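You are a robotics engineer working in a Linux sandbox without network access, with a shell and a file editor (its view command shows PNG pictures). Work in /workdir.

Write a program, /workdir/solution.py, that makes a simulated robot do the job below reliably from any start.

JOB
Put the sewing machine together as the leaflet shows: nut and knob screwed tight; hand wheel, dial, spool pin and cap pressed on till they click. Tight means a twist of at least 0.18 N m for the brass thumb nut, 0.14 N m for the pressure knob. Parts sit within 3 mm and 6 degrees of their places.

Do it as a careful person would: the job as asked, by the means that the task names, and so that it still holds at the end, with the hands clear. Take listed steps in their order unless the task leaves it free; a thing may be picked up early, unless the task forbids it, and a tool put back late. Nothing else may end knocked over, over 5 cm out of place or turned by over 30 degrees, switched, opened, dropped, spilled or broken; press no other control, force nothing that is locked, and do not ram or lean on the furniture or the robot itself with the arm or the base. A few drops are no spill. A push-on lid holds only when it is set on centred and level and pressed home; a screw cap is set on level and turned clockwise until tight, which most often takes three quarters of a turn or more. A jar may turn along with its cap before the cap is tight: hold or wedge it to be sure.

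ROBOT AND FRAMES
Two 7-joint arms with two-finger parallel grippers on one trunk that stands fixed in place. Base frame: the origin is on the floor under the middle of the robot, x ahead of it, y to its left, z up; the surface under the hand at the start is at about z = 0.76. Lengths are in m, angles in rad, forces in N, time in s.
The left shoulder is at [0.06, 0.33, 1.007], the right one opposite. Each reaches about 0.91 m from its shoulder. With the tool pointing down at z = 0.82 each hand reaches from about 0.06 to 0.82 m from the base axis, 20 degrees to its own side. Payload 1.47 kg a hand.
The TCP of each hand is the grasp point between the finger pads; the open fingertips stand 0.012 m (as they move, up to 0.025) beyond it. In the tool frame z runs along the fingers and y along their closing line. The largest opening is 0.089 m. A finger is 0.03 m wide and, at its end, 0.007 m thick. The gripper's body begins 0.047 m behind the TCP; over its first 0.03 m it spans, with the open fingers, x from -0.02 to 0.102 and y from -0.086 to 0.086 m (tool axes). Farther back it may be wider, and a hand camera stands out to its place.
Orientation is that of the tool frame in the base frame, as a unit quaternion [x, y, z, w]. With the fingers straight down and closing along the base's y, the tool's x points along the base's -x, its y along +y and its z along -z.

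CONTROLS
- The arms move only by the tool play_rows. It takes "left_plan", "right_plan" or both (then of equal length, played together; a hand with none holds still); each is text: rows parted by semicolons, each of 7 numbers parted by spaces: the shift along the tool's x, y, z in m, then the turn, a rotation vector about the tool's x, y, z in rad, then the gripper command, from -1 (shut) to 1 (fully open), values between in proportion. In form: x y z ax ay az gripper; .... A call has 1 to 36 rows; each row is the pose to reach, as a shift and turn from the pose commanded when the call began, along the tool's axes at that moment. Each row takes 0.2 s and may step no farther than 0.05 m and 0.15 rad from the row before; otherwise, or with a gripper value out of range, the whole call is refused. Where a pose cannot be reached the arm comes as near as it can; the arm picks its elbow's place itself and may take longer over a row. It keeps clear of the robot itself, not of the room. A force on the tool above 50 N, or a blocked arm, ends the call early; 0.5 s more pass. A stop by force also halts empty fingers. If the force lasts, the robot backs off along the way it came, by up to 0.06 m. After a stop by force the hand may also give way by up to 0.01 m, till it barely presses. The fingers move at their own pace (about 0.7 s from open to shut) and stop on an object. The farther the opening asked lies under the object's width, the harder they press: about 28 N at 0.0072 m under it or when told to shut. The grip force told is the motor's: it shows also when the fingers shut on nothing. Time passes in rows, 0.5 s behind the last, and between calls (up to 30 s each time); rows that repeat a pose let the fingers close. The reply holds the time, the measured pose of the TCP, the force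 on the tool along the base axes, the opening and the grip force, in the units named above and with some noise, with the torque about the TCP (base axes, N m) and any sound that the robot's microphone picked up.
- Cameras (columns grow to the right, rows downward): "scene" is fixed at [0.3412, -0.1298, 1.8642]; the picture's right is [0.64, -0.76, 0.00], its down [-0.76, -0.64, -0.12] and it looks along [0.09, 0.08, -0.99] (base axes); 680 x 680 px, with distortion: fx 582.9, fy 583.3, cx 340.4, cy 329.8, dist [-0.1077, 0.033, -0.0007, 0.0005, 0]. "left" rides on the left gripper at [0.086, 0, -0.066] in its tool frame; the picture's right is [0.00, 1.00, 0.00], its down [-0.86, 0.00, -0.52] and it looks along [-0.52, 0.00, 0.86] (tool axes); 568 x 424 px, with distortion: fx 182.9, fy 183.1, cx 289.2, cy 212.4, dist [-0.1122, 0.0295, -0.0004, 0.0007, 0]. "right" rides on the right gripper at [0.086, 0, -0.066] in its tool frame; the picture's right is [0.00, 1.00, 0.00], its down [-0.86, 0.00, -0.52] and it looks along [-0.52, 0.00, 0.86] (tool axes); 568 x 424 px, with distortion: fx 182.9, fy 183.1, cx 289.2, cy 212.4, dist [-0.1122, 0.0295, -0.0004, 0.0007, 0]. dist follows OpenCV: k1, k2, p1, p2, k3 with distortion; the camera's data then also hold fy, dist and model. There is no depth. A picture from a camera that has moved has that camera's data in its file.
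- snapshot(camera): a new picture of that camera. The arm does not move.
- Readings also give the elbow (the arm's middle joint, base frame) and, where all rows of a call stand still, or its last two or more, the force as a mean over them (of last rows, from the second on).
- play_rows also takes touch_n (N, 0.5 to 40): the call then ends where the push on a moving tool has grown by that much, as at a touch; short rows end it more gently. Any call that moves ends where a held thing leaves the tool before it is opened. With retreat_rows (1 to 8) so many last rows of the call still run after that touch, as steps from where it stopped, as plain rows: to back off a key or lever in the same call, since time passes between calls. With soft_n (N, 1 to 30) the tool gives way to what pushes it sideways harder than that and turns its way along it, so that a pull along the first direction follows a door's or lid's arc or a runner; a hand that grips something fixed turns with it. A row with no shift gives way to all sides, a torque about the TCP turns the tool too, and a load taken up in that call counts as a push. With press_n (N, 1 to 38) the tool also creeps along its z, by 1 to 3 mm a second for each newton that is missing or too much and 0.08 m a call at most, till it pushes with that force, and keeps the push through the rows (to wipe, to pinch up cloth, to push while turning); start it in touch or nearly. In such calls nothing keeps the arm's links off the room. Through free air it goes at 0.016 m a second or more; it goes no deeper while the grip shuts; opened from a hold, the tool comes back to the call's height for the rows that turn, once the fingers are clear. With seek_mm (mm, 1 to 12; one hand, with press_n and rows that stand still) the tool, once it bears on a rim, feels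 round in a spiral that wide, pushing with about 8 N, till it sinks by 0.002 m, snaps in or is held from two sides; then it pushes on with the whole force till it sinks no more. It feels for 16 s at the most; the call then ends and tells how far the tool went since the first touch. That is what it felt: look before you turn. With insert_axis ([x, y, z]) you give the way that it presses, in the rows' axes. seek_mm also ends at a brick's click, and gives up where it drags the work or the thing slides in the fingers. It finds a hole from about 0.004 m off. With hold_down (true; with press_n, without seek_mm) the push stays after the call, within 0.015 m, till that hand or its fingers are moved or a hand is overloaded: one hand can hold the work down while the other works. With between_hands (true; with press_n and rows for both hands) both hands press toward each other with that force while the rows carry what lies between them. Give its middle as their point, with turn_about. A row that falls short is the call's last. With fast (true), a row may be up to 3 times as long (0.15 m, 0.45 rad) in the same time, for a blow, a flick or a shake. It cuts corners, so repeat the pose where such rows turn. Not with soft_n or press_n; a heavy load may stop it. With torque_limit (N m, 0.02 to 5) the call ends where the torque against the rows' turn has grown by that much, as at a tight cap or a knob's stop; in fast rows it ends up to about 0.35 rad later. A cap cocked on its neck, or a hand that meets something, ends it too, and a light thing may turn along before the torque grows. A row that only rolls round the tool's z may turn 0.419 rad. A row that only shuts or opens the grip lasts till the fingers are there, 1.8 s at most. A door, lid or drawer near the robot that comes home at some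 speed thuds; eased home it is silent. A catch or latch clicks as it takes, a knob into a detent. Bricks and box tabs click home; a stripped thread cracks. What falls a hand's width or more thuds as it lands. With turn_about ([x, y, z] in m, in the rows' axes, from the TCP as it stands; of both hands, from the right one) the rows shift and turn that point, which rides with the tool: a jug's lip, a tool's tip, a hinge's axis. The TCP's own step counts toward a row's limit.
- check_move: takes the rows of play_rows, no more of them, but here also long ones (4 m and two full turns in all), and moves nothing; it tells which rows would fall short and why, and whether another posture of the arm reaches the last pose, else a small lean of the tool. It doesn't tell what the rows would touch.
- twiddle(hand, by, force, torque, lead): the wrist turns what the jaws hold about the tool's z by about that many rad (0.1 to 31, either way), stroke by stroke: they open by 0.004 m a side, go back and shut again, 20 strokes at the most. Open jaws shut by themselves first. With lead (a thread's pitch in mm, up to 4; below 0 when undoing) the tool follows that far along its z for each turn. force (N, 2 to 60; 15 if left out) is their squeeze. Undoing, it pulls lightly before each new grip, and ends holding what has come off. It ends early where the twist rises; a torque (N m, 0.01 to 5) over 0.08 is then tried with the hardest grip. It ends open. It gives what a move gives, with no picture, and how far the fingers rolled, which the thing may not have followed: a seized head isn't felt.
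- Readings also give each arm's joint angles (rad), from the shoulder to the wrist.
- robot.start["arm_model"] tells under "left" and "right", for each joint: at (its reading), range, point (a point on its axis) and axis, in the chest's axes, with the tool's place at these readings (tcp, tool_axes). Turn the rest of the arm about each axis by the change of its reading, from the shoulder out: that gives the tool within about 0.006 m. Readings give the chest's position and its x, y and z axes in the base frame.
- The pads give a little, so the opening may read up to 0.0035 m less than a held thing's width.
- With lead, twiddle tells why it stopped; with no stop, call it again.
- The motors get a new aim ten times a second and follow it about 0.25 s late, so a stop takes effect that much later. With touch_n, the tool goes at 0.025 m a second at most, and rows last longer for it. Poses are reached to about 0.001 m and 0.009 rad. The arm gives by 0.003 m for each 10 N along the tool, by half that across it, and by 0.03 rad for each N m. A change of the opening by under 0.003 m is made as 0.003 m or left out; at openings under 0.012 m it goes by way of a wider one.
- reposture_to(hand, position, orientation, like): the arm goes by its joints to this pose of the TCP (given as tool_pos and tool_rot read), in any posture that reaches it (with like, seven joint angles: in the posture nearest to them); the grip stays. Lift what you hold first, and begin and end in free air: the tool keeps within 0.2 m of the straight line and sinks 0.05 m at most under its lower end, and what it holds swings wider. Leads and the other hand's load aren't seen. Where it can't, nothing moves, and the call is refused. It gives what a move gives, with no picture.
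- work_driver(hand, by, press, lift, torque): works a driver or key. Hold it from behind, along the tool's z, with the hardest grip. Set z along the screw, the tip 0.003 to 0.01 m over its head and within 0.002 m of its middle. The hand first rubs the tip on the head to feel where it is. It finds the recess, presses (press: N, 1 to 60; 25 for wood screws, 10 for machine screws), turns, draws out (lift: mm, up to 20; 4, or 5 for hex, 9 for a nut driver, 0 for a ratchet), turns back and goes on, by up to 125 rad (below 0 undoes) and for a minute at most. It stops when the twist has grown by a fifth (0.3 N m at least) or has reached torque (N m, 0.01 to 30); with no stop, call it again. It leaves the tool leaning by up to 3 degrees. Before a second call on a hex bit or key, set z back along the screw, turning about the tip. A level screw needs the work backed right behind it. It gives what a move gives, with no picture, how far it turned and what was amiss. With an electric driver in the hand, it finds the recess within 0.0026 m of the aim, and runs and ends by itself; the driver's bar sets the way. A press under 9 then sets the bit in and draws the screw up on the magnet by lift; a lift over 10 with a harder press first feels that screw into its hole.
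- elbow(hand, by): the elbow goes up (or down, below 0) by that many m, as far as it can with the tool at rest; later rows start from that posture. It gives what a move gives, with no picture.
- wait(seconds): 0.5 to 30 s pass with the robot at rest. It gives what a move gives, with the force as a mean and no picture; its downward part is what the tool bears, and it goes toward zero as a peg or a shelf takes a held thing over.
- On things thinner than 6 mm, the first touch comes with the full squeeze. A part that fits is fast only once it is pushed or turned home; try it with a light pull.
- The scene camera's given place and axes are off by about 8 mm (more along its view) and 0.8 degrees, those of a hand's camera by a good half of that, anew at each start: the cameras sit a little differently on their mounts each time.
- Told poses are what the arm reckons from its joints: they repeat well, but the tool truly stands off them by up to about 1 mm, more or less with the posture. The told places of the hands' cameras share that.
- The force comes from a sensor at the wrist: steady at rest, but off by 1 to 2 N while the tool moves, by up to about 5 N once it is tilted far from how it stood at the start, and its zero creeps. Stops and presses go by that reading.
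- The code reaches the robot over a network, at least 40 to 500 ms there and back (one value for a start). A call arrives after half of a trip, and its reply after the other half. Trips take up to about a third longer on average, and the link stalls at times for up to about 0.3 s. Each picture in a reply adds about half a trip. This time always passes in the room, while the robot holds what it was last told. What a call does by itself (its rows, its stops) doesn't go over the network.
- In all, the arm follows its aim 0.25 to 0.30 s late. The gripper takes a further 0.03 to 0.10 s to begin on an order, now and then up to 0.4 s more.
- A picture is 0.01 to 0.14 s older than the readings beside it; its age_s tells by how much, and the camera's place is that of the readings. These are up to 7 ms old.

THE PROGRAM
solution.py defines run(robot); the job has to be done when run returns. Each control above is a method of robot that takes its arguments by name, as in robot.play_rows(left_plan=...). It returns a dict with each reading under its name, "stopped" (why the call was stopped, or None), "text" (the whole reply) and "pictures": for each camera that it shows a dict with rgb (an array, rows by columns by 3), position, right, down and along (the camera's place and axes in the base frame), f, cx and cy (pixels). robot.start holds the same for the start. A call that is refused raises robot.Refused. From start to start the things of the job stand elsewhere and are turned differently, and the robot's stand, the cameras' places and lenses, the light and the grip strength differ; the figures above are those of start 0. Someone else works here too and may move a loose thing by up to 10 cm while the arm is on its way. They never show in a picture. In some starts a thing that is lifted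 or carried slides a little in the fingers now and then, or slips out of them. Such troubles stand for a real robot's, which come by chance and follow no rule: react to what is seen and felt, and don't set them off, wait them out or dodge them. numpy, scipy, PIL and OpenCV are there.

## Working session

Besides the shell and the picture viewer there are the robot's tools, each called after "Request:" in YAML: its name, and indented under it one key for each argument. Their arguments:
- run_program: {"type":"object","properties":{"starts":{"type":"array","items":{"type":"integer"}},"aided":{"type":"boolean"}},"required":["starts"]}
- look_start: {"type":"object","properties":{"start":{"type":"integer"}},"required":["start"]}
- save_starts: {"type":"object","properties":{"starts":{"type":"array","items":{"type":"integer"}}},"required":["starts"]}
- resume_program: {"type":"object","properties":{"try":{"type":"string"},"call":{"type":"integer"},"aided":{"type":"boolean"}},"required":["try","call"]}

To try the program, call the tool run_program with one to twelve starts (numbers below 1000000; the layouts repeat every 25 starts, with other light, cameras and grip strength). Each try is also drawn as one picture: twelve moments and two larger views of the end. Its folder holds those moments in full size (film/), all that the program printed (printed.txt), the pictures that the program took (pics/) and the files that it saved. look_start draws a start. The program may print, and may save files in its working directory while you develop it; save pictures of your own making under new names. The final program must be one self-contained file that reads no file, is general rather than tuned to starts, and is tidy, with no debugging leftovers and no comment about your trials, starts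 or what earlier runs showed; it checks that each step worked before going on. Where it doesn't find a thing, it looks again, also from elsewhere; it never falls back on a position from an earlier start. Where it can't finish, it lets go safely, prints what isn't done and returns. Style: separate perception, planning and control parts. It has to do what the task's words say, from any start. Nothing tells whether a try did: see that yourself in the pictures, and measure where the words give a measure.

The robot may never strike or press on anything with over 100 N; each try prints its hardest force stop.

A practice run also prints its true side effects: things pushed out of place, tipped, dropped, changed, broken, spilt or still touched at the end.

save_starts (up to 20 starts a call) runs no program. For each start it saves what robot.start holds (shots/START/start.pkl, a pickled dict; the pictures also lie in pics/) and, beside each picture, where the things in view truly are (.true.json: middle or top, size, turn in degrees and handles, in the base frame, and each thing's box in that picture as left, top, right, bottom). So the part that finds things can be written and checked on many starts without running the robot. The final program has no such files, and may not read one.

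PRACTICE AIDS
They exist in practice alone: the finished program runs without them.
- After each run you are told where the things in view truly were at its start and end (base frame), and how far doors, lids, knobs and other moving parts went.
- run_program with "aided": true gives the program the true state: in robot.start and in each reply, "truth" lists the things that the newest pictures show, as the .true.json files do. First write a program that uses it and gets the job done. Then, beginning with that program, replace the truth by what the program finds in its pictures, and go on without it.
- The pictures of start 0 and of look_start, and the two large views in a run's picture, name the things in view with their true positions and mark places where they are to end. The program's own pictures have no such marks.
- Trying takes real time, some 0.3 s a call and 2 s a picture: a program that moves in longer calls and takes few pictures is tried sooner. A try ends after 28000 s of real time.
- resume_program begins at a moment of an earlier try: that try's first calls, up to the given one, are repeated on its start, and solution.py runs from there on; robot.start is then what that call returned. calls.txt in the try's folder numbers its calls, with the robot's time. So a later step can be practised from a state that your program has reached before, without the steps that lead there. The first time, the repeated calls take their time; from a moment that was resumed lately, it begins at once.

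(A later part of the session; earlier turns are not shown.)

```bash
cd /workdir/dev; sed -n 1,330p p2_fit.py
```

```text
# =============================================================================
# 2. Perception
# =============================================================================

# Each paint: its hue as log(red/green) and log(blue/green), the spread of both, and the least
# and greatest brightness that it shows, all relative to the bed's cream top.
PAINTS = {
    "cream": (0.02, -0.02, 0.07, 0.09, 0.35, 1.8),
    "white": (-0.01, 0.07, 0.07, 0.08, 0.45, 2.2),
    "steel": (-0.02, 0.08, 0.11, 0.13, 0.28, 2.4),
    "black": (-0.03, 0.09, 0.12, 0.13, 0.0, 0.38),
    "hole": (0.05, 0.0, 0.3, 0.4, 0.0, 0.3),
    "wood": (0.27, -0.3, 0.1, 0.15, 0.25, 0.75),
    "brass": (0.22, -0.85, 0.12, 0.22, 0.25, 1.5),
    "teal": (-0.75, 0.08, 0.3, 0.1, 0.2, 1.0),
    "green": (-0.8, -0.57, 0.25, 0.15, 0.2, 0.8),
    "pink": (0.72, 0.38, 0.25, 0.15, 0.18, 1.2),
    "red": (1.15, -0.07, 0.35, 0.18, 0.2, 1.0),
}
DIRECTIONS = 8
SURE, LIKELY, PLAUSIBLE, FAINT = 0.68, 0.62, 0.56, 0.46


class Camera:
    """What is learnt about a camera: how it truly sits on its mount, how the frame in which its
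    poses are told lies in the common one, and the colour that it gives the bed."""

    def __init__(self):
        self.mount = np.eye(4)
        self.base = np.eye(4)
        self.white = None


class View:
    """One picture with its camera, and the solids that stood in its way."""

    def __init__(self, picture, camera, blockers=Solids()):
        axes = nearest_rotation(np.c_[picture["right"], picture["down"], picture["along"]])
        self.told = frame(picture["position"], axes)
        self.camera = camera
        self.blockers = blockers.at(camera.base @ self.told @ inverse(LENS))
        self.focal = np.array([picture["f"], picture.get("fy", picture["f"])])
        self.centre = np.array([picture["cx"], picture["cy"]])
        self.lens = np.array(picture.get("dist", np.zeros(5)), float)
        self.rgb = np.asarray(picture["rgb"])

    @property
    def pose(self):
        return self.camera.base @ self.told @ self.camera.mount

    @property
    def eye(self):
        return self.pose[:3, 3]

    @functools.lru_cache(maxsize=8)
    def maps(self):
        """The smoothed picture and its slopes along columns and rows."""
        smooth = cv2.GaussianBlur(self.rgb.astype(np.float32), (0, 0), 0.6)
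        return smooth, cv2.Scharr(smooth, -1, 1, 0) / 32, cv2.Scharr(smooth, -1, 0, 1) / 32

    @functools.lru_cache(maxsize=8)
    def layers(self):
        """How well each pixel suits an edge of each direction, then each paint (0 to 255)."""
        smooth, slope_x, slope_y = self.maps()
        xx, xy, yy = (dot(a, b) for a, b in ((slope_x, slope_x), (slope_x, slope_y), (slope_y, slope_y)))
        brightness, layers = smooth.mean(-1), []
        for c, s, _ in (heading(math.pi * i / DIRECTIONS).tolist() for i in range(DIRECTIONS)):
            across = np.maximum(c * c * xx + 2 * c * s * xy + s * s * yy, 0)
            layers.append(edge_strength(np.sqrt(across), np.sqrt(np.abs(xx + yy - across)), brightness))
        white = self.camera.white
        if white is None:
            white = np.percentile(smooth[::4, ::4], 97, axis=(0, 1))
        tone = tones(smooth, white)
        return np.array([np.uint8(255 * layer + 0.5) for layer in layers + [paint_match(tone, paint) for paint in PAINTS]])

    def window(self, spot, radius, grain):
        """The piece of the picture round a spot, with pixels no finer than the grain there."""
        scale = min(1.0, np.linalg.norm(spot - self.eye) / self.focal[0] / grain)
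        box, size = self.project(spot + radius * grid(*[[-1, 1]] * 3)), np.array(self.rgb.shape[1::-1])
        low = np.clip(box.min(0) - 4 / scale, 0, size - 40).astype(int)
        high = np.clip(box.max(0) + 4 / scale, low + 40, size).astype(int)
        piece = copy.copy(self)
        piece.rgb = cv2.resize(self.rgb[low[1]:high[1], low[0]:high[0]], None, fx=scale, fy=scale,
                               interpolation=cv2.INTER_AREA)
        piece.focal, piece.centre = self.focal * scale, (self.centre - low + 0.5) * scale - 0.5
        return piece

    def project(self, points):
        p = carry(inverse(self.pose), points)
        depth = np.maximum(p[..., 2], 0.2 * np.linalg.norm(p, axis=-1))
        x, y = p[..., 0] / depth, p[..., 1] / depth
        k1, k2, p1, p2, k3 = self.lens
        r = x * x + y * y
        radial = 1 + r * (k1 + r * (k2 + r * k3))
        return self.centre + self.focal * np.stack([x * radial + 2 * p1 * x * y + p2 * (r + 2 * x * x),
                                                    y * radial + 2 * p2 * x * y + p1 * (r + 2 * y * y)], -1)

    def inside(self, pixels, border=4):
        height, width = self.rgb.shape[:2]
        return ((pixels[..., 0] > border) & (pixels[..., 0] < width - 1 - border)
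                & (pixels[..., 1] > border) & (pixels[..., 1] < height - 1 - border))

    def sees(self, points, solids):
        return self.inside(self.project(points)) & ~(solids + self.blockers).hide(points, self.eye)


def tones(rgb, white):
    """Hue (two numbers) and brightness of colours, on a log scale relative to the white."""
    red, green, blue = np.moveaxis(np.log(rgb / np.float32(white) + np.float32(0.04)), -1, 0)
    return red - green, blue - green, np.maximum(np.maximum(red, green), blue)


def paint_match(tone, paint):
    red, blue, red_spread, blue_spread, darkest, brightest = PAINTS[paint]
    light = tone[2] - np.clip(tone[2], math.log(darkest + 0.04), math.log(brightest + 0.04))
    miss = ((tone[0] - red) / red_spread) ** 2 + ((tone[1] - blue) / blue_spread) ** 2 + (light / 0.15) ** 2
    return 1 / (1 + (miss / 4) ** 2)


def sample(image, pixels, method=cv2.INTER_LINEAR):
    grid = pixels.reshape(len(pixels), -1, 2).astype(np.float32)
    values = cv2.remap(image, grid, None, method, borderMode=cv2.BORDER_REPLICATE)
    return values.reshape(pixels.shape[:-1] + image.shape[2:])


def edge_strength(across, along, brightness):
    """How surely a slope across a line, against that along it, is an edge (0 to 1)."""
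    power = np.maximum(across ** 2 - 1.5 * along ** 2, 0)
    return power / (power + (1.6 + 0.022 * brightness) ** 2)


class Trace:
    """The edges of a shape that one view shows, and the picture's edges next to each sample."""

    def __init__(self, shape, pose, view, others, reach=None):
        self.view = view
        points, weight = shape.outline(carry(inverse(pose), view.eye))
        index = np.flatnonzero(weight > 0)
        self.index = index[view.sees(carry(pose, points[index]), shape.solids.at(pose) + others)]
        self.points = points[self.index]
        self.pixels = view.project(carry(pose, self.points))
        edges = shape.edges[self.index]
        run = view.project(carry(pose, self.points + edges[:, 3:6] * edges[:, 14:15])) - self.pixels
        self.weight = weight[self.index] * np.minimum(np.linalg.norm(run, axis=1), 3.0)
        self.tangent = unit(run)
        self.normal = self.tangent[:, ::-1] * [1, -1]
        if reach and len(self.index):
            self._probe(reach)

    def _probe(self, reach):
        offsets = np.arange(-reach - 0.5, reach + 0.6, 0.5)
        line = self.pixels[:, None] + offsets[:, None] * self.normal[:, None]
        spots = line[:, :, None] + np.array([-0.7, 0.7])[:, None] * self.tangent[:, None, None]
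        smooth, slope_x, slope_y = self.view.maps()
        gx, gy = (sample(slope, spots, cv2.INTER_CUBIC).mean(2) for slope in (slope_x, slope_y))
        nx, ny = self.normal.T[:, :, None, None]
        across = np.linalg.norm(gx * nx + gy * ny, axis=-1)
        along = np.linalg.norm(gx * ny - gy * nx, axis=-1)
        before, here, after = across[:, :-2], across[:, 1:-1], across[:, 2:]
        peak = (here >= before) & (here > after)
        self.offsets = offsets[1:-1] + peak * 0.25 * (before - after) / (before - 2 * here + after - 1e-6)
        dominance = here / (ndimage.maximum_filter1d(across, 11, axis=1)[:, 1:-1] + 1e-6)
        self.strength = (peak * np.minimum(1, 2.5 * dominance) ** 2
                         * edge_strength(across, along, sample(smooth, line).mean(-1))[:, 1:-1])

    def misses(self, pixels, spread):
        """For samples now at these pixels: the way to the likeliest edge, and its support."""
        gap = self.offsets - dot(pixels - self.pixels, self.normal)[:, None]
        support = self.strength * np.exp(-0.5 * (gap / spread) ** 2)
        best = support.argmax(1)[:, None]
        return np.take_along_axis(gap, best, 1)[:, 0], np.take_along_axis(support, best, 1)[:, 0]

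    def slopes(self, pose, with_mount=False):
        """Where the samples are, and how far each moves along its normal as the pose (and the
        camera's mount) is nudged."""
        points = carry(pose, self.points)
        moved = self.view.project(points[:, None] + np.r_[np.eye(3), [np.zeros(3)]] * 1e-5)
        push = dot(moved[:, :3] - moved[:, 3:], self.normal[:, None]) / 1e-5
        slopes = np.c_[push, np.cross(points - pose[:3, 3], push)]
        if with_mount:
            axes = self.view.pose[:3, :3]
            slopes = np.c_[slopes, -push @ axes, -np.cross(points - self.view.eye, push) @ axes]
        return moved[:, 3], slopes


def traces_of(shape, pose, views, others, reach):
    traces = (Trace(shape, pose, view, others, reach) for view in views)
    return [trace for trace in traces if len(trace.index) > 3]


EDGE_NOISE = 0.9


def slack(shift, turn_, axes=np.eye(3)):
    """The stiffness of a pose that may stray by so many millimetres along the axes, and so many
    degrees about them."""
    scaled = np.kron(np.eye(2), axes) / np.r_[np.broadcast_to(shift, 3) * MM, np.broadcast_to(turn_, 3) * DEG]
    return scaled @ scaled.T


MOUNT_SLACK = slack((5, 5, 9), 0.6)


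def fit_pose(shape, pose, views, stray, others=Solids(), spreads=(2.5, 1.2, 0.7), prior=None,
             camera=None):
    """The pose near the given one that lays the shape's edges on those of the pictures, straying
    little from the prior.  Where the views' camera is given, its mount is fitted as well."""
    prior = pose if prior is None else prior
    stiffness = linalg.block_diag(stray, MOUNT_SLACK) if camera else stray
    for spread in spreads:
        traces = traces_of(shape, pose, views, others, math.ceil(2.2 * spread + 0.5))
        for narrowing in (1.0, 0.85, 0.7):
            back = difference(prior, pose)
            if camera:
                back = np.r_[back, difference(np.eye(4), camera.mount)]
            matrix, pull = stiffness.copy(), stiffness @ back
            for trace in traces:
                pixels, slopes = trace.slopes(pose, bool(camera))
                gap, support = trace.misses(pixels, spread * narrowing)
                weight = trace.weight * support / EDGE_NOISE ** 2
                matrix += slopes.T @ (slopes * weight[:, None])
                pull += slopes.T @ (weight * gap)
            step = np.linalg.solve(matrix, pull)
            pose = nudged(pose, step[:6])
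            if camera:
                camera.mount = camera.mount @ nudged(np.eye(4), step[6:])
    return pose


def visible_skin(shape, pose, view, others, most=80):
    """Some of the skin samples that a view shows, their layers, and the pixels that each stands for."""
    eye = carry(inverse(pose), view.eye)
    sight = eye - shape.skin[:, :3]
    facing = dot(unit(sight), shape.skin[:, 3:6])
    index = np.flatnonzero(facing > 0.2)
    share = min(1, most / max(len(index), 1))
    index = index[np.arange(len(index)) * 0.618 % 1 <= share]
    index = index[view.sees(carry(pose, shape.skin[index, :3]), shape.solids.at(pose) + others)]
    area = facing[index] * shape.skin[index, 6] * view.focal[0] ** 2 / dot(sight[index], sight[index])
    layers = [DIRECTIONS + list(PAINTS).index(paint) for paint in shape.paints[index]]
    return shape.skin[index, :3], np.array(layers, int), area / share


def look_up(view, points, layers):
    """The values of those layers of the view at the points; 0.4, for no news, outside of it."""
    pixels = view.project(points)
    inside = view.inside(pixels, 0)
    pixels = (pixels * inside[..., None] + 0.5).astype(int)
    return np.where(inside, view.layers()[layers, pixels[..., 1], pixels[..., 0]] / 255, 0.4)


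SKIN_WEIGHT = 0.15


def sweep(shape, pose, shifts, views, others=Solids(), edges=True):
    """The evidence for the shape at the pose with each of the shifts."""
    evidence = np.zeros(len(shifts))
    for view in views:
        points, layers, weights = visible_skin(shape, pose, view, others, 60 if edges else 200)
        weights = weights * SKIN_WEIGHT
        if edges:
            trace = Trace(shape, pose, view, others)
            keep = slice(None, None, 1 + len(trace.points) // 90)
            angles = np.arctan2(trace.normal[keep, 1], trace.normal[keep, 0])
            points = np.r_[points, trace.points[keep]]
            layers = np.r_[layers, np.round(angles / math.pi * DIRECTIONS).astype(int) % DIRECTIONS]
            weights = np.r_[weights, trace.weight[keep] * keep.step]
        evidence += (look_up(view, carry(pose, points) + shifts[:, None], layers) - 0.4) @ weights
    return evidence


def best_guess(shape, poses, shifts, views, others=Solids()):
    """That of the poses, with that of the shifts, for which there is the most evidence."""
    evidence = np.array([sweep(shape, pose, shifts, views, others) for pose in poses])
    pose, shift = np.unravel_index(evidence.argmax(), evidence.shape)
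    return shifted(poses[pose], shifts[shift])


class Match:
    """How well the pictures bear out a shape at a pose."""

    def __init__(self, shape, pose, views, others=Solids()):
        self.pose = pose
        found = length = painted = area = 1e-9
        for trace in traces_of(shape, pose, views, others, 2):
            found += trace.weight @ trace.misses(trace.pixels, 0.7)[1]
            length += trace.weight.sum()
            points, layers, areas = visible_skin(shape, pose, trace.view, others)
            painted += look_up(trace.view, carry(pose, points), layers) @ areas
            area += areas.sum()
        self.length = length
        self.edges, self.paint = found / (length + 1), painted / (area + 1)
        self.evidence = found - 0.4 * length + SKIN_WEIGHT * (painted - 0.4 * area)
        self.grade = 0.65 * (found + 10) / (length + 40) + 0.35 * min(self.paint, self.edges + 0.32)


def find_kit(world, views):
    """Where the kit roughly lies, by the colours of the board, the bed and the racked arm."""
    arm = world.parts["machine arm"]
    shape = Shape(10).joined(world.board, np.eye(4)).joined(world.bed, np.eye(4)).joined(arm.shape, arm.rack)
    up = np.flatnonzero(shape.skin[:, 5] > 0.9)
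    chosen = np.concatenate([np.random.default_rng(0).choice(up[shape.paints[up] == paint], count)
                             for paint, count in (("cream", 50), ("hole", 15), ("teal", 35), ("wood", 40))])
    points = shape.skin[chosen, :3]
    layers = np.array([DIRECTIONS + list(PAINTS).index(paint) for paint in shape.paints[chosen]])
    centre, yaw = np.array([0.52, 0, TABLE_HEIGHT + BOARD_THICKNESS]), 0.0
    for reach, step, swing, pace in ((0.3, 0.02, 180, 10), (0.03, 0.005, 8, 2)):
        places = centre + grid(np.arange(-reach, reach + MM, step), np.arange(-reach, reach + MM, step), [0])
        yaws = yaw + np.arange(-swing, swing + 1, pace) * DEG
        scores = np.array([sum(look_up(view, places[:, None] + points @ turn(Z * angle).T, layers).mean(1)
                               for view in views) / len(views) for angle in yaws])
        best = np.unravel_index(scores.argmax(), scores.shape)
        yaw, centre = yaws[best[0]], places[best[1]]
    return frame(centre, turn(Z * yaw))


def align_bed(world, views):
    """The bed's pose, sought round the kit's rough place."""
    shifts = grid(*[np.arange(-36, 37, 3) * MM] * 2, [0])
    turned = [world.kit @ frame(axes=turn(Z * angle * DEG)) for angle in np.arange(-7.5, 8, 1.5)]
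    start = best_guess(world.bed, turned, shifts, views)
    return fit_pose(world.bed, start, views, slack((3, 3, 0.1), (0.02, 0.02, 2)))


def measure_white(world, views):
    """The colour that a camera gives the bed's top."""
    top = world.bed.skin[(world.bed.paints == "cream") & (world.bed.skin[:, 5] > 0.9), :3]
    points = carry(world.kit, top)
    colours = [sample(view.maps()[0], view.project(points))[view.sees(points, world.solids())] for view in views]
```

```bash
cd /workdir/dev; sed -n 330,600p p2_fit.py
```

```text
    colours = [sample(view.maps()[0], view.project(points))[view.sees(points, world.solids())] for view in views]
    return np.percentile(np.concatenate(colours), 70, axis=0)


def fit_mount(shape, pose, views, spot, others):
    """Finds a shape in each of a hand's pictures by itself, then the camera's mount and the
    shape's pose on which they all agree at the spot."""
    camera = views[0].camera
    shifts = grid(*[np.arange(-26, 27, 2) * MM] * 2, np.arange(-20, 21, 4) * MM)
    effects, misses = [], []
    for view in views:
        start = best_guess(shape, [pose], shifts, [view], others)
        seen = carry(fit_pose(shape, start, [view], slack(3, 1), others), spot)
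        axes = view.pose[:3, :3]
        effects.append(np.c_[np.eye(3), -axes, -np.cross(axes.T, seen - view.eye).T])
        misses.append(seen - carry(pose, spot))
    effects, misses, trust = np.array(effects), np.array(misses), np.full(len(views), MM ** -2)
    for _ in range(8):
        matrix = linalg.block_diag(np.eye(3) / 0.01 ** 2, MOUNT_SLACK) + np.einsum("n,nki,nkj->ij", trust, effects, effects)
        step = np.linalg.solve(matrix, np.einsum("n,nki,nk->i", trust, effects, misses))
        trust = 1 / (MM ** 2 + np.sum(np.square(effects @ step - misses), 1) / 2)
    camera.mount = camera.mount @ nudged(np.eye(4), step[3:])
    return fit_pose(shape, shifted(pose, step[:3]), views, slack(5, (0.1, 0.1, 2)), others,
                    (3, 2, 1.2, 0.8), camera=camera)


def attitudes(part, upright):
    """The ways in which a part may lie: on its seat, or else leaning or fallen over."""
    pace = np.clip(2.5 * MM / part.radius, 5 * DEG, 15 * DEG)
    sweep_ = 2 * math.pi / len(part.spins)
    yaws = [0.0] if part.round else np.arange(0, sweep_ - 0.01, pace if upright else 1.5 * pace)
    if upright:
        return [turn(Z * yaw) for yaw in yaws]
    if not part.small:
        leans = [(12, 4), (180, 1)] if not part.round else [(90, 36), (180, 1)]
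    elif part.round:
        leans = [(16, 6), (32, 10), (50, 14), (70, 16), (90, 20)] + [(125, 12), (155, 6), (180, 1)] * (not part.flips)
    else:
        leans = [(22, 6), (45, 8), (180, 1)]
    turns = [turn(heading(2 * math.pi * i / count) * lean * DEG) @ turn(Z * yaw)
             for lean, count in leans for i in range(count) for yaw in yaws]
    if not part.round and part.small:
        turns += [turn(Z * yaw) @ turn(side * math.pi / 2) for yaw in np.arange(0, 2 * math.pi, pace) for side in (X, Y)]
    return turns


def best_views(views, spot, solids, count):
    """The views that show a spot best: near ones, from different sides."""
    around = spot + 0.012 * np.array([X, Y, Z, -X, -Y])
    costs = np.array([math.log(np.linalg.norm(view.eye - spot)) + 3 * (1 - view.sees(around, solids).mean())
                      for view in views])
    sides, chosen = unit([view.eye - spot for view in views]), []
    while len(chosen) < count and costs.min() < 0.6:
        chosen.append(views[costs.argmin()])
        costs += 0.6 * np.exp(-np.sum(np.square(sides - sides[costs.argmin()]), 1) / 0.15)
        costs[views.index(chosen[-1])] = np.inf
    return chosen


def settle(part, pose, views, others, stray=None, spreads=(2.0, 1.2, 0.7)):
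    """Fits the part near a pose and tells how well it matches.  Long straight edges count for
    less, since other things have them too."""
    stray = slack(4, 8) if stray is None else stray
    match = Match(part.shape, fit_pose(part.shape, pose, views, stray, others, spreads), views, others)
    match.grade -= 0.0 if part.small or part.round else 0.08
    return match


def squared(part, pose):
    """The pose after the part is turned about its middle till its axis is plumb or level."""
    axis = pose[:3, 2]
    axes = turn_between(axis, axis * ((0, 0, 1) if abs(axis[2]) > 0.7 else (1, 1, 0))) @ pose[:3, :3]
    return frame(carry(pose, part.middle) - axes @ part.middle, axes)


def levelled(part, match, views, others):
    """A part that seems to stand or lie nearly square is taken as square, if that fits about as well."""
    pose = squared(part, match.pose)
    if angle_between(pose[:3, 2], match.pose[:3, 2]) > 9 * DEG or part.radius > 0.07:
        return match
    level = settle(part, pose, views, others, slack(3, (0.02, 0.02, 5)), (1.2, 0.7))
    return level if level.evidence > match.evidence - 0.05 * match.length else match


def right_way_up(part, match, views, others):
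    """The match, or that of the part turned over, if that fits clearly better."""
    if part.flips or not part.small:
        return match
    over = levelled(part, settle(part, match.pose @ part.flip, views, others), views, others)
    return over if over.evidence > match.evidence + 0.03 * match.pose[2, 2] * match.length else match


def revised(part, pose, match, views, others):
    """The match's pose in place of the pose believed so far, if the pictures call for that.  One
    picture tells little of a small part's depth and tilt."""
    gain = match.evidence - Match(part.shape, pose, views, others).evidence
    return match.pose if match.grade > FAINT and (part.radius > 0.035 or gain > 0.12 * match.length) else pose


def recognise(part, spot, floors, views, others, upright):
    """The best match of the part with its middle near the spot and its underside between the floors."""
    step = np.clip(part.radius / 11, 1.5 * MM, 5 * MM)
    pieces = [view.window(spot, part.radius + 8 * step, 0.7 * step) for view in views]
    shifts = grid(*[np.arange(-6, 7) * step] * 2, np.arange(0, np.ptp(floors) + 2 * MM, max(step, 3 * MM)))
    options = []
    for axes in attitudes(part, upright):
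        pose = frame(np.r_[(spot - axes @ part.middle)[:2], min(floors) - (part.hull @ axes[2]).min()], axes)
        evidence = sweep(part.shape, pose, shifts, pieces, others)
        options.append((evidence.max(), shifted(pose, shifts[evidence.argmax()])))
    options.sort(key=lambda option: -option[0])
    rough = [fit_pose(part.shape, pose, pieces, slack(4, 8), others, (1.5, 1.0)) for _, pose in options[:4]]
    best = max((settle(part, pose, views, others) for pose in rough), key=lambda match: match.evidence)
    return levelled(part, best, views, others)


def follow_part(part, pose, views, others, reach=4.5 * MM):
    """The best match of a part that lies about as it did, up to the reach away."""
    pieces = [view.window(carry(pose, part.middle), part.radius + 2 * reach, reach / 4) for view in views]
    shifts = grid(*[np.linspace(-reach, reach, 7)] * 3)
    start = best_guess(part.shape, [pose], shifts, pieces, others)
    return max((settle(part, guess, views, others) for guess in (pose, start)), key=lambda match: match.evidence)


def follow_load(part, tool, grip, view, others):
    """The best match of a held part, which may have sunk or swung between the fingers."""
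    pose, pads = tool @ grip, carry(tool, Z * 0.015)
    stray = slack((0.3, 0.3, 3), 1e3) + slack((1e3, 0.3, 1e3), (0.7, 4, 0.7), tool[:3, :3])
    shifts = np.outer(np.arange(-4, 13, 1.5) * MM, -way_out(tool))
    swings = [frame(pads, turn(tool[:3, 1] * angle * DEG)) @ frame(-pads) @ pose for angle in range(-18, 19, 3)]
    kept, slid = (settle(part, guess, [view], others, stray)
                  for guess in (pose, best_guess(part.shape, swings, shifts, [view], others)))
    return slid if slid.grade > kept.grade + 0.05 and slid.evidence > kept.evidence else kept


def follow_assembly(world, name, views, stray, others=Solids()):
    """The best match of the bed or a part, with all that is fitted to it, near its last pose."""
    shape, pose = world.assembly(name), world.pose(name)
    match = Match(shape, fit_pose(shape, pose, views, stray, others, (2.0, 1.2, 0.7)), views, others)
    if match.grade > LIKELY:
        return match
    shifts = grid(*[np.arange(-15, 16, 1.5) * MM] * 2, [0])
    turned = [pose @ frame(axes=turn(Z * angle * DEG)) for angle in range(-6, 7)]
    pose = fit_pose(shape, best_guess(shape, turned, shifts, views, others), views, stray, others)
    moved = Match(shape, pose, views, others)
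    return moved if moved.grade > match.grade + 0.05 else match


def identify(world, part, spot, views, upright):
    """The best match of a part that lies loose near the spot, upright or not."""
    others = world.solids(part.name).near(spot, 0.3)
    views = best_views(views, spot, others, 4)
    floors = world.floor(spot + grid(*[np.linspace(-1, 1, 7) * 0.8 * part.radius] * 2, [0]))
    floors = floors[np.abs(floors - np.median(floors)) < 0.02] if part.small else floors[floors < spot[2]]
    if not views or not len(floors):
        return Match(part.shape, frame(spot), [])
    return recognise(part, spot, floors, views, others, upright)


class Chart:
    """Pictures merged into one flat map of the table, to tell where a part is worth looking for."""

    CELL = 3 * MM

    def __init__(self, world, views, solids):
        xs, ys = np.arange(-0.24, 0.35, self.CELL), np.arange(-0.54, 0.54, self.CELL)
        places = carry(world.kit, grid(xs, ys, [0]))
        places[:, 2] = world.floor(places) + 10 * MM
        self.places = places.reshape(len(xs), len(ys), 3)
        coarse, colours, weights = self.places[1::3, 1::3], 0.0, 1e-3
        for view in views:
            seen = view.sees(coarse.reshape(-1, 3), solids).reshape(coarse.shape[:2])
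            seen = cv2.resize(np.float32(seen), self.places.shape[1::-1]) > 0.9
            sight = self.places - view.eye
            weight = (seen * sight[..., 2] ** 4 / dot(sight, sight) ** 5)[..., None]
            colours += weight * sample(view.maps()[0], view.project(self.places)) / view.camera.white
            weights += weight
        self.seen = weights[..., 0] > 20
        tone = np.array(tones(colours / weights, 1.0), np.float32)
        self.paints = {paint: paint_match(tone, paint) for paint in PAINTS}
        self.tone = tone / np.float32([0.2, 0.2, 0.45])[:, None, None]
        outside = np.maximum(np.abs(grid(xs, ys)) - [0.17, 0.34], 0).max(1)
        on_bed = places[:, 2] > world.kit[2, 3] + 0.025
        self.likely = (1 / (1 + (outside / 0.15) ** 2) - 0.3 * on_bed).reshape(self.seen.shape) * (xs > -0.21)[:, None]

    def _at(self, layers, offset):
        return np.roll(layers, tuple(-np.round(offset[:2] / self.CELL).astype(int)), (-2, -1))

    def _contrast(self, inside, outside, inner, outer):
        """For each pair of offsets and each place, how unlike the two are there (0 to 1)."""
        power = np.array([np.where(self._at(self.seen, b), np.square(self._at(inside, a) - self._at(outside, b)).sum(0), 0.7)
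                          for a, b in zip(inner, outer)])
        return power / (1 + power)

    def _small(self, part, match, rays):
        def blurred(layers):
            return ndimage.gaussian_filter(layers, 4 * MM / self.CELL, axes=(-2, -1))
        tone = blurred(self.tone)
        mottle = np.sqrt(np.maximum(blurred(np.square(self.tone)) - np.square(tone), 0).sum(0, keepdims=True))
        features = np.r_[tone, 1.5 * mottle]
        contrast = self._contrast(features, features, 0 * rays, (part.radius + 8 * MM) * rays)
        across = np.maximum(*np.split(contrast, 2)).min(0)
        return blurred(np.sqrt(across * contrast.mean(0)) * np.sqrt(blurred(match)))

    def _large(self, part, match, rays):
        half = np.ptp(part.hull, axis=0) / 2 * [1, 1, 0]
        rim = rays / np.abs(rays).max(1, keepdims=True)
        scores = []
        for yaw in np.arange(0, 180, 7.5) * DEG:
            inner, outer = ((rim * half + np.trunc(rim * 1.01) * step) @ turn(Z * yaw) for step in (-6 * MM, 6 * MM))
            contrast = np.exp(np.log(0.05 + self._contrast(self.tone, self.tone, inner, outer)).mean(0))
            scores.append(contrast * np.mean([self._at(match, offset) for offset in inner], 0))
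        return np.max(scores, 0)

    def spots(self, part, known):
        """Likely places of the part's middle, away from the known solids, each with a score."""
        areas, paints = part.shape.skin[:, 6], part.shape.paints
        match = self.seen * np.max([self.paints[paint] for paint in set(paints)
                                    if areas[paints == paint].sum() > 0.25 * areas.sum()], 0)
        rays = np.array([heading(angle) for angle in np.arange(16) * math.pi / 8])
        score = (self._small if part.round or part.small else self._large)(part, match, rays) * self.likely
        peaks = (score == ndimage.maximum_filter(score, round(1.6 * part.radius / self.CELL))) & (score > 0.1)
        rows = np.c_[self.places[peaks], score[peaks]]
        return rows[known.clearance(rows[:, :3]) > 4 * MM]


class Search:
    """A set of pictures in which parts are looked for.  Glare can hide a part in one picture, so
    halves of the set are charted as well as the whole."""

    def __init__(self, world, views):
        self.world, self.views = world, views
        solids = world.solids(*[part.name for part in world.parts.values() if not part.fitted and part.radius < 0.1])
        self.charts = [Chart(world, some, solids) for some in (views, views[::2], views[1::2]) if some]

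    def spots(self, part, count):
        known = self.world.part_solids(part.name)
        rows = np.concatenate([chart.spots(part, known) - [0, 0, 0, 0.1 * (chart is not self.charts[0])]
                               for chart in self.charts])
        rows, chosen = rows[part.handled | ~self.world.over_bed(rows[:, :3])], []
        for row in rows[np.argsort(-rows[:, 3])]:
            if all(np.linalg.norm(row[:2] - other[:2]) > 0.5 * part.radius for other in chosen):
                chosen.append(row)
            if len(chosen) == count:
                break
        return [(row[:3], row[3]) for row in chosen]

    def matches(self, part, count, fallen, enough=LIKELY):
        """Matches of the part, best first: standing at so many spots, then fallen over at so
        many of those that promised most, till one is good enough."""
        matches, promising = [], []

        def try_spot(spot, upright):
            match = identify(self.world, part, spot, self.views, upright)
            matches.extend([match] * bool(self.world.allows(part, match.pose)))
            return match.grade

        def best():
            return max((match.grade for match in matches), default=0.0)

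        for spot, score in self.spots(part, count):
            if best() < LIKELY:
                promising.append((try_spot(spot, True) + 0.5 * score, spot))
        for rank, (_, spot) in enumerate(sorted(promising, key=lambda pair: -pair[0])[:fallen]):
            if best() < (enough if rank else LIKELY):
                try_spot(spot, False)
        distinct = []
        for match in sorted(matches, key=lambda match: -match.grade):
            middle = carry(match.pose, part.middle)
            if all(np.linalg.norm(middle - carry(other.pose, part.middle)) > part.radius for other in distinct):
                distinct.append(match)
        return distinct
```

```bash
cd /workdir/dev; cat p3_plan.py
```

```text
# =============================================================================
# 3. Planning
# =============================================================================

DOWN = np.diag([-1.0, 1.0, -1.0])


def pointing_down(yaw=0.0, pitch=0.0):
    return turn(Z * yaw) @ DOWN @ turn(Y * pitch)


def excess(value, limit, scale):
    return np.square(np.maximum(value - limit, 0) / scale)


class Kinematics:
    """One arm's joints.  All methods work on many postures at once."""

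    FREE = [0, 1, 3, 4, 5, 6]
    FULL_STRETCH = 0.643

    def __init__(self, start, side):
        model = start["arm_model"][side]
        chest = frame(start["chest position"], nearest_rotation(np.transpose(start["chest axes"])))
        self.zero, self.limits = np.array(model["at"]), np.array(model["range"])
        self.points = carry(chest, np.array(model["point"]))
        self.axes = unit(model["axis"]) @ chest[:3, :3].T
        self.tool = chest @ frame(model["tcp"], nearest_rotation(np.transpose(model["tool_axes"])))
        self.shoulder = self.points[1]

    def forward(self, joints):
        """Tool poses, and a point and the direction of each joint's axis."""
        poses = np.tile(np.eye(4), (len(joints), 1, 1))
        points, axes = np.zeros((2, len(joints), 7, 3))
        for i, (point, axis) in enumerate(zip(self.points, self.axes)):
            points[:, i] = poses[:, :3, :3] @ point + poses[:, :3, 3]
            axes[:, i] = poses[:, :3, :3] @ axis
            skew = np.zeros((4, 4))
            skew[:3, :3] = np.cross(np.eye(3), axis)
            skew[:3, 3] = -np.cross(axis, point)
            angle = (joints[:, i] - self.zero[i])[:, None, None]
            poses = poses @ (np.eye(4) + np.sin(angle) * skew + (1 - np.cos(angle)) * (skew @ skew))
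        return poses @ self.tool, points, axes

    def solve(self, poses):
        """Elbow-up postures for the tool poses, and how awkward each is (inf: out of reach)."""
        joints = np.tile([0, -0.2, 0, 1.8, 0, 1.2, 0], (len(poses), 1))
        away = poses[:, :3, 3] - 0.2 * poses[:, :3, 2] - self.shoulder
        joints[:, 0] = np.arctan2(away[:, 1], away[:, 0]) * np.sign(self.axes[0, 2])
        tools, _, axes = self.forward(joints)
        sense = dot(axes[:, 6], tools[:, :3, 2])
        twist = tools[:, :3, :3].transpose(0, 2, 1) @ poses[:, :3, :3]
        joints[:, 6] = sense * np.arctan2(twist[:, 1, 0] - twist[:, 0, 1], twist[:, 0, 0] + twist[:, 1, 1])
        for _ in range(24):
            tools, points, axes = self.forward(joints)
            swing = np.cross(tools[:, :3, :3], poses[:, :3, :3], axis=1).sum(-1) / 2
            miss = np.c_[poses[:, :3, 3] - tools[:, :3, 3], 0.3 * swing]
            effect = np.concatenate([np.cross(axes, tools[:, None, :3, 3] - points), 0.3 * axes], 2)[:, self.FREE]
            step = np.linalg.solve(effect @ effect.transpose(0, 2, 1) + 2e-4 * np.eye(6), effect @ miss[..., None])[..., 0]
            joints[:, self.FREE] += step / np.maximum(1, np.abs(step).max(1, keepdims=True) / 0.4)
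            joints[:, 6] = (joints[:, 6] + math.pi) % (2 * math.pi) - math.pi
        stretch = np.linalg.norm(points[:, 5] - self.shoulder, axis=1)
        spare = np.minimum(joints - self.limits[:, 0], self.limits[:, 1] - joints)
        strain = (excess(stretch, 0.58, 0.035) + excess(-spare[:, 6], -0.7, 0.3) + excess(-spare[:, 3], -0.3, 0.2)
                  + np.square(joints[:, 4] / 1.2) + excess(-np.abs(joints[:, 5]), -0.4, 0.3))
        reached = (np.linalg.norm(miss, axis=1) < MM) & (spare.min(1) > 0.04) & (stretch < self.FULL_STRETCH)
        return joints, np.where(reached, strain, np.inf)

    def forearm_room(self, joints, solids):
        """The least gap between the solids and the wrist or forearm in these postures."""
        _, points, _ = self.forward(joints)
        elbow, wrist = points[:, 3], points[:, 5]
        line = wrist + np.linspace(0, 1, 7)[:, None, None] * (elbow - wrist)
        return solids.clearance(np.concatenate([*line, points[:, 6]])).min() - 0.075


def room(solids, tool, width, load=None):
    """The least gap between the solids and the hand at this opening, or the points that it carries."""
    points, margins = gripper_points(round(width / MM))
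    solids = solids.near(carry(tool, np.array([0.02, 0, -0.08])), 0.19) if load is None else solids
    gap = (solids.clearance(carry(tool, points)) - margins).min()
    return gap if load is None else min(gap, solids.clearance(carry(tool, load)).min())


def raised(pose, height):
    return shifted(pose, Z * max(height - pose[2, 3], 0))


def line_between(a, b, step=0.012):
    gap = difference(b, a)
    count = math.ceil(max(np.linalg.norm(gap[:3]), 0.2 * np.linalg.norm(gap[3:])) / step + 1e-6)
    return [between(a, b, (i + 1) / count) for i in range(count)]


def swing_between(kinematics, a, joints_a, b, joints_b):
    """The tool's poses and the postures as the joints run evenly from one posture to another."""
    count = max(2, math.ceil(np.abs(joints_b - joints_a).max() / 0.025))
    shares = np.linspace(0, 1, count + 1)
    joints = joints_a + shares[:, None] * (joints_b - joints_a)
    tools = kinematics.forward(joints)[0]
    first, last = difference(a, tools[0]), difference(b, tools[-1])
    return [nudged(tool, first + share * (last - first)) for tool, share in zip(tools, shares)][1:], joints


def plan_route(hand, goal, solids):
    """Legs of a clear way from where the hand is to the goal: up, across and down.  None if
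    there is no such way."""
    start, kinematics, width = hand.aim, hand.kinematics, hand.width
    beside_arm, solids = solids + hand.neighbour, solids + hand.neighbour + hand.foot
    load = None if hand.load is None else carry(hand.grip, hand.load.hull[::1 + len(hand.load.hull) // 500])
    wanted = min(0.015, 0.75 * min(room(solids, end, width, load) for end in (start, goal)))
    lowest = min(start[2, 3], goal[2, 3])
    heights = np.unique(np.r_[lowest + np.arange(0, 0.42, 0.03), start[2, 3], goal[2, 3]])
    ends = [np.array([raised(end, height) for height in heights[heights >= end[2, 3]]]) for end in (start, goal)]
    (joints_a, strain_a), (joints_b, strain_b) = (kinematics.solve(poses) for poses in ends)
    joints_a[0], strain_a[0] = hand.joints, 0.0
    joints_a[:, 6] += 2 * math.pi * np.round((hand.joints[6] - joints_a[:, 6]) / (2 * math.pi))
    for poses, strain in zip(ends, (strain_a, strain_b)):
        strain[np.cumsum(np.isinf(strain)) > 0] = np.inf
    pairs = [(i, j) for i in np.flatnonzero(np.isfinite(strain_a)) for j in np.flatnonzero(np.isfinite(strain_b))]

    def detour(pair):
        a, b = ends[0][pair[0]][2, 3], ends[1][pair[1]][2, 3]
        return a + b + 0.9 * abs(a - b)

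    def clear(poses, gap):
        order = np.argsort(np.arange(len(poses)) * 0.618 % 1)
        return all(room(solids, poses[i], width, load) > gap for i in order)

    for i, j in sorted(pairs, key=detour):
        a, b = ends[0][i], ends[1][j]
        across, joints = swing_between(kinematics, a, joints_a[i], b, joints_b[j])
        near = np.linalg.norm(a[:3, 3] - b[:3, 3]) < 0.03
        if clear(across, wanted if near or i == 0 or j == 0 else max(wanted, 0.012)):
            up, down = line_between(start, a), line_between(b, goal)
            if clear(up + down, min(wanted, 0.002)) and kinematics.forearm_room(joints[::4], beside_arm) > 0:
                return [leg for leg, used in ((up, i > 0), (across, True), (down, j > 0)) if used]
    return None


def viewpoints(hand, target, solids, distances, earlier=(), yaws=None, hiders=None):
    """Tool poses from which the hand's camera sees the target, best first: near, easy to get
    to, and from other sides than the earlier eyes."""
    sides = [Z] + [math.cos(lean) * Z + math.sin(lean) * heading(angle)
                   for lean in (20 * DEG, 38 * DEG, 55 * DEG) for angle in np.arange(12) * 30 * DEG]
    yaws = np.arange(16) * 22.5 * DEG if yaws is None else yaws
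    turns = np.array([pointing_down(yaw, pitch * DEG) for yaw in yaws for pitch in (-18, 0, 18)])
    eyes = target + np.concatenate([distance * np.array(sides) for distance in distances])
    hidden = (solids if hiders is None else hiders).hide(eyes, target)
    solids = solids + hand.neighbour + hand.foot
    eyes = eyes[hidden == hidden.all()]
    eye, axes = (values[index] for values, index in zip((eyes, turns), grid(range(len(eyes)), range(len(turns))).T))
    ray = np.einsum("nji,nj->ni", axes @ LENS[:3, :3], target - eye)
    across, down = ray[:, 0] / np.maximum(ray[:, 2], MM), ray[:, 1] / np.maximum(ray[:, 2], MM)
    cost = (2 * np.log(np.linalg.norm(ray, axis=1) / distances[0]) / math.log(1.5) + across ** 2
            + 2 * (down + 0.25) ** 2 + 0.3 * (axes[:, 2, 2] > -0.99))
    for other in earlier:
        cost += 4 * np.exp(-np.sum(np.square(unit(eye - target) - unit(other - target)), 1) / 0.3)
    tools = np.tile(np.eye(4), (len(eye), 1, 1))
    tools[:, :3, :3], tools[:, :3, 3] = axes, eye - axes @ LENS[:3, 3]
    cost += np.where((np.abs(across) < 0.8) & (down > -0.75) & (down < 0.1), 0, np.inf)
    order = np.argsort(cost)[:np.isfinite(cost).sum()]
    for batch in np.split(order, range(400, len(order), 400)):
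        joints, strain = hand.kinematics.solve(tools[batch])
        total = cost[batch] + strain + 0.4 * np.abs(joints - hand.joints).max(1)
        for i in np.argsort(total)[:np.isfinite(total).sum()]:
            if room(solids, tools[batch[i]], hand.width) > 0.012:
                yield tools[batch[i]]


def way_out(tool):
    """The direction nearest to straight up in which open fingers slide off what is between them."""
    return unit(Z - tool[2, 1] * tool[:3, 1])


@functools.lru_cache(maxsize=None)
def holds_of(part):
    """The ways to hold a part: the tool's poses in its frame, their widths, and their costs."""
    rows, hull = [], part.hull[::1 + len(part.hull) // 400]
    for grip in part.grips:
        balance = carry(inverse(grip.frame), part.balance)
        for yaw, pitch in grid([0] if part.round else [0, math.pi], np.arange(-180, 180, 7.5) * DEG):
            axes = pointing_down(yaw, pitch)
            x, _, z = (grip.patch @ axes).T
            middle = np.clip(balance @ axes[:, 0], x.min() - 4 * MM, x.max() + 4 * MM)
            for centre, tip in grid(middle + MM * np.array([0, 4, -4, 8, -8, 12, -12, 17, -17, 26, -26]),
                                    z.min() + MM * np.array([2, 2.6, 3.2, 4, 5, 6, 7.5, 9, 11, 14, 18, 24, 30, 38])):
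                touch = (np.clip((14.5 * MM - np.abs(x - centre)) / (2 * MM), 0, 1)
                         * np.clip((tip - z) / (1.5 * MM), 0, 1) * (z > tip - 37 * MM))
                if touch.max() < 1:
                    continue
                mean = np.array([touch @ x, 0, touch @ z]) / touch.sum()
                span = math.sqrt(12 * (touch @ ((x - mean[0]) ** 2 + (z - mean[2]) ** 2)) / touch.sum())
                lever = np.linalg.norm((axes @ mean - balance)[:2]) if part.radius > 0.05 else 0.0
                cost = ((5 * MM / (span + 0.5 * MM)) ** 2 + ((mean[0] - centre) / (12 * MM)) ** 2
                        + (lever / (18 * MM)) ** 2 + (2 * MM / (tip - mean[2])) ** 2
                        + 0.4 * (abs(math.sin(2 * pitch)) > 0.01))
                hold = grip.frame @ frame(axes @ [centre, 0, tip - finger_reach(grip.width)], axes)
                if cost < 5 and gripper_solids(round(grip.width / MM) + 6).clearance(carry(inverse(hold), hull)).min() > 0:
                    rows.append((hold, grip.width, cost))
    return [np.array(column) for column in zip(*rows)]


def crowding(gap):
    return np.where(gap > 0.3 * MM, np.square(1.2 * MM / np.maximum(gap, 0.3 * MM)), np.inf)


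class Station:
    """A place where a part is taken or let go, with all the poses in which it is the same there.

    spare: how far each finger stands off the part when open; stroke: the way that the part
    travels straight there, seen from the station.
    """

    STEEPEST = 68 * DEG

    def __init__(self, part, poses, solids, spare, stroke, penalties=0.0):
        self.part, self.poses, self.spare, self.stroke = part, poses, spare, stroke
        self.solids = solids.near(poses[0][:3, 3], 0.4)
        holds, self.widths, _ = holds_of(part)
        self.tools = poses[None] @ holds[:, None]
        lean = np.arccos(np.clip(-self.tools[..., 2, 2], -1, 1))
        self.rough = np.where(lean < self.STEEPEST, np.square(lean / (32 * DEG)), np.inf) + penalties
        self.exact = {}

    def narrow(self, wanted):
        """Rules out the holds that aren't wanted, and those with a fingertip in something."""
        self.rough[~wanted] = np.inf
        hold, turn_ = np.nonzero(np.isfinite(self.rough))
        tools, gaps = self.tools[hold, turn_], np.ones(len(hold))
        tips = np.array([finger_reach(width) for width in self.widths])[hold]
        near = self.solids.near(carry(self.poses[0], self.part.middle), self.part.radius + 0.03)
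        for x, side, out in grid([-15 * MM, 0, 15 * MM], [-1, 1], [0, self.spare + 7 * MM]):
            corner = np.c_[np.full(len(hold), x), side * (self.widths[hold] / 2 + out), tips, np.ones(len(hold))]
            gaps = np.minimum(gaps, near.clearance((tools @ corner[..., None])[:, :3, 0]))
        self.tip_cost = np.full(self.rough.shape, np.inf)
        self.tip_cost[hold, turn_] = crowding(gaps)
        return np.isfinite(self.tip_cost).any(1)

    def strains(self, hand, wanted):
        """How awkward each pose is for a hand."""
        strains = np.full(self.rough.shape, np.inf)
        index = np.nonzero(np.isfinite(self.tip_cost) & wanted[:, None])
        tools = self.tools[index]
        if len(tools):
            keys = np.c_[np.round(tools[:, :3, 3] / 0.025), np.round(tools[:, :3, :2] * 5).reshape(-1, 6)]
            _, first, kind = np.unique(keys, axis=0, return_index=True, return_inverse=True)
            ends = np.r_[tools[first], frame(self.stroke) @ tools[first]]
            strains[index] = hand.kinematics.solve(ends)[1].reshape(2, -1).max(0)[kind.ravel()]
        return strains

    def gap(self, hold, turn_, spare=None):
        tool, width = self.tools[hold, turn_], self.widths[hold]
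        opening = min(width + 2 * (spare or self.spare), FULL_OPENING)
        stands = [(tool, opening), (tool, width), (shifted(tool, self.stroke / 2), width),
                  (shifted(tool, way_out(tool) * 0.015), opening), (shifted(tool, self.stroke), width)]
        gap = 1.0
        for pose, opening in stands:
            gap = min(gap, room(self.solids, pose, opening)) if gap > 0 else gap
        return gap

    def best(self, hand, hold, strains, limit):
        """The cost and the number of the best pose for this hold, if it costs under the limit."""
        base = self.rough[hold] + strains[hold]
        bounds, best = base + self.tip_cost[hold], (limit, None)
        for turn_ in np.argsort(bounds):
            if bounds[turn_] >= best[0]:
                break
            if (hold, turn_) not in self.exact:
                self.exact[hold, turn_] = max(crowding(self.gap(hold, turn_)), self.tip_cost[hold, turn_])
            cost, tool = base[turn_] + self.exact[hold, turn_], self.tools[hold, turn_]
            if cost < best[0] and hand.can_reach([tool, shifted(tool, self.stroke)], self.solids):
                best = (cost, turn_)
        return best

    def opening(self, hold, turn_, most):
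        """The widest opening, up to that much on each side, that leaves room."""
        needed = min(self.gap(hold, turn_), 2.5 * MM) - 0.1 * MM
        spares = [spare for spare in np.arange(most, self.spare, -MM) if self.gap(hold, turn_, spare) > needed]
        return min(self.widths[hold] + 2 * max(spares, default=self.spare), FULL_OPENING)


class Transfer:
    """A planned move of a part: the hand, its hold, and the part's poses at both ends."""

    def __init__(self, hand, hold, cost, source, source_turn, target, target_turn):
        self.hand, self.cost = hand, cost
        self.hold, self.width = holds_of(source.part)[0][hold], source.widths[hold]
        self.start, self.end = source.poses[source_turn], target.poses[target_turn]
        self.lift = source.stroke
        self.take_opening = source.opening(hold, source_turn, 7 * MM)
        self.leave_opening = target.opening(hold, target_turn, 5 * MM)


def plan_transfer(part, source, target, hands, coaxial=False, shunned=()):
    """The best way to take the part from one station to the other; None if there is none.
    coaxial: the tool has to stand on the part's axis.  shunned: tool poses that came to nothing."""
    holds, widths, costs = holds_of(part)
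    wanted = np.isfinite(source.rough).any(1) & np.isfinite(target.rough).any(1)
    if coaxial:
        wanted &= (holds[:, 2, 2] < -0.9999) & (np.abs(holds[:, 0, 3]) < 0.3 * MM)
    for station in (source, target):
        for tool in shunned:
            station.rough += 6 * (np.abs(station.tools - tool).max((2, 3)) < 0.3)
        wanted &= station.narrow(wanted)
    if coaxial:
        wanted &= (target.tip_cost < 1).all(1)
    options = []
    for hand, surcharge in hands:
        strains = [station.strains(hand, wanted) for station in (source, target)]
        bounds = [(station.rough + station.tip_cost + strain).min(1) for station, strain in zip((source, target), strains)]
        totals = costs + surcharge + bounds[0] + bounds[1]
        options += [(totals[hold], hand, hold, costs[hold] + surcharge, bounds[1][hold], strains)
                    for hold in np.flatnonzero(np.isfinite(totals))]
    least, choice = 45.0, None
    for bound, hand, hold, cost, target_bound, strains in sorted(options, key=lambda option: option[0]):
        if bound > least - 0.15 or len(source.exact) + len(target.exact) > (1500 if choice else 6000):
            break
        taking, source_turn = source.best(hand, hold, strains[0], least - cost - target_bound)
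        if source_turn is not None:
            leaving, target_turn = target.best(hand, hold, strains[1], least - cost - taking)
            if target_turn is not None:
                least = cost + taking + leaving
                choice = (hand, hold, least, source, source_turn, target, target_turn)
    return choice and Transfer(*choice)


def same_poses(part, pose):
    """All poses in which the part would lie as it does in this one."""
    poses = pose @ part.spins
    return np.r_[poses, poses @ part.flip] if part.flips else poses


def tidy_pose(part, pose):
    """The same pose; for a round part, spun so that its y is level and its better end is up."""
    if part.flips and pose[2, 2] < -0.01:
        pose = pose @ part.flip
    if not part.round:
        return pose
    axis = pose[:3, 2]
    level = unit(np.cross(Z, axis)) if abs(axis[2]) < 0.998 else unit(Y - axis[1] * axis)
    return frame(pose[:3, 3], np.c_[np.cross(level, axis), level, axis])


def lift_of(world, part):
    """The straight stroke that frees a part: out of its seat or rack if it is in one, else up."""
    rack = None if part.rack is None or part.rack[2, 2] < 0.9 else world.kit @ part.rack
    for home in (world.goal(part), rack):
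        if home is not None and home[:3, 2] @ part.pose[:3, 2] > 0.95:
            offset = carry(inverse(home), part.pose[:3, 3])
            if np.linalg.norm(offset[:2]) < 6 * MM and -0.01 < offset[2] < part.depth:
                sunk = part.depth if home[2, 3] > world.kit[2, 3] + 0.012 else 0.01
                return home[:3, 2] * (sunk - offset[2] + 0.02)
    return Z * 0.035


def source_station(world, part):
    return Station(part, same_poses(part, tidy_pose(part, part.pose)), world.solids(part.name), 2.5 * MM,
                   lift_of(world, part))


def seat_station(world, part):
    seat = world.goal(part)
    return Station(part, same_poses(part, seat), world.solids(part.name), 5 * MM if part.twist else 1.5 * MM,
                   seat[:3, 2] * (part.depth + 0.012))


def free_spot(world, part, hands):
    """A clear place on the board that the hands reach easily."""
    spots = carry(world.kit, grid(np.arange(-0.13, 0.1, 0.01), np.arange(-0.3, 0.301, 0.01), [0]))
    solids = world.solids(part.name)
    solids = solids.subset(solids.poses[:, 2, 3] > world.kit[2, 3] - 0.01)
    gap = np.min([solids.clearance(spots + Z * height) - 0.5 * height for height in (0.004, 0.04, 0.1)], 0) - part.radius
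    reach = np.max([np.linalg.norm((spots - hand.kinematics.shoulder)[:, :2], axis=1) for hand in hands], 0)
    return spots[np.argmin(excess(-gap, -0.04, 0.01) + excess(np.abs(reach - 0.42), 0.05, 0.08))]


def rest_station(world, part, spot, on_side=False):
    """The poses in which a part can be put down on the spot so that it comes to stand upright
    (or to lie on its side); it may be let go leaning, if it then falls the right way."""
    size = np.ptp(part.hull, axis=0)
    tipping = math.atan2(size[:2].min(), size[2])
    leans = [lean * DEG for lean in (12, 24, 36) if lean * DEG < tipping - 18 * DEG]
    about = [Y, -Y] if part.round else [Y, -Y, X, -X]
    tilts = [axis * math.pi / 2 for axis in about] if on_side else [0 * Y] + [axis * lean for axis in about for lean in leans]
    poses, penalties = [], []
    for tilt in tilts:
        for yaw in np.arange(12) * 30 * DEG:
            axes = turn(Z * yaw) @ turn(tilt)
            poses.append(frame(np.r_[(spot - axes @ part.middle)[:2], spot[2] - (part.hull @ axes[2]).min()], axes))
            penalties.append(0.0 if on_side else np.square(np.linalg.norm(tilt) / (20 * DEG)))
    poses, penalties = np.array(poses), np.array(penalties)
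    if part.flips:
        poses, penalties = np.r_[poses, poses @ part.flip], np.r_[penalties, penalties]
    return Station(part, poses, world.solids(part.name), 2.5 * MM, Z * 0.03, penalties)


def elevation(pose):
    return math.asin(np.clip(pose[2, 2], -1, 1))


def plan_move(world, part, hands, shunned, in_place):
    """The next transfer of the part, and whether it ends in its seat; else the part is put down
    so that it can be taken in a better way.  hands: each hand with a surcharge on its use."""
    def plan(target, coaxial=False):
        return plan_transfer(part, source_station(world, part), target, hands, coaxial, shunned)

    goal = world.goal(part)
    direct = plan(seat_station(world, part), part.twist > 0 or in_place and goal[2, 2] > 0.9)
    tilt = abs(elevation(tidy_pose(part, part.pose)) - elevation(goal))
    if direct and (not part.stands or tilt < 5 * DEG or tilt < 60 * DEG and direct.cost < 10):
        return direct, True
    nearest = min(hands, key=lambda pair: np.linalg.norm(pair[0].kinematics.shoulder - part.pose[:3, 3]))
    spot = free_spot(world, part, [hand for hand, _ in ([nearest] if tilt > 5 * DEG else hands)])
    rest = plan(rest_station(world, part, spot)) if part.stands else None
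    if not (rest or direct) and part.radius < 0.1:
        rest = plan(rest_station(world, part, spot, on_side=True))
    return (rest, False) if rest else (direct, True)


def plan_setting_aside(world, hand):
    """A pose on its rack or on a free spot in which the hand can leave what it holds."""
    part, solids = hand.load, world.solids()
    if part.rack is None:
        poses = rest_station(world, part, free_spot(world, part, [hand])).poses
    else:
        poses = same_poses(part, world.kit @ part.rack)
    tools = poses @ inverse(hand.grip)
    cost = hand.kinematics.solve(tools)[1] + 5 * (tools[:, 2, 2] + 1) - 20 * np.abs(poses[:, 2, 2])
    cost += [5 * np.clip(1 - room(solids, tool, hand.width + 0.006) / (2 * MM), 0, 10) for tool in tools]
    return poses[cost.argmin()]
```

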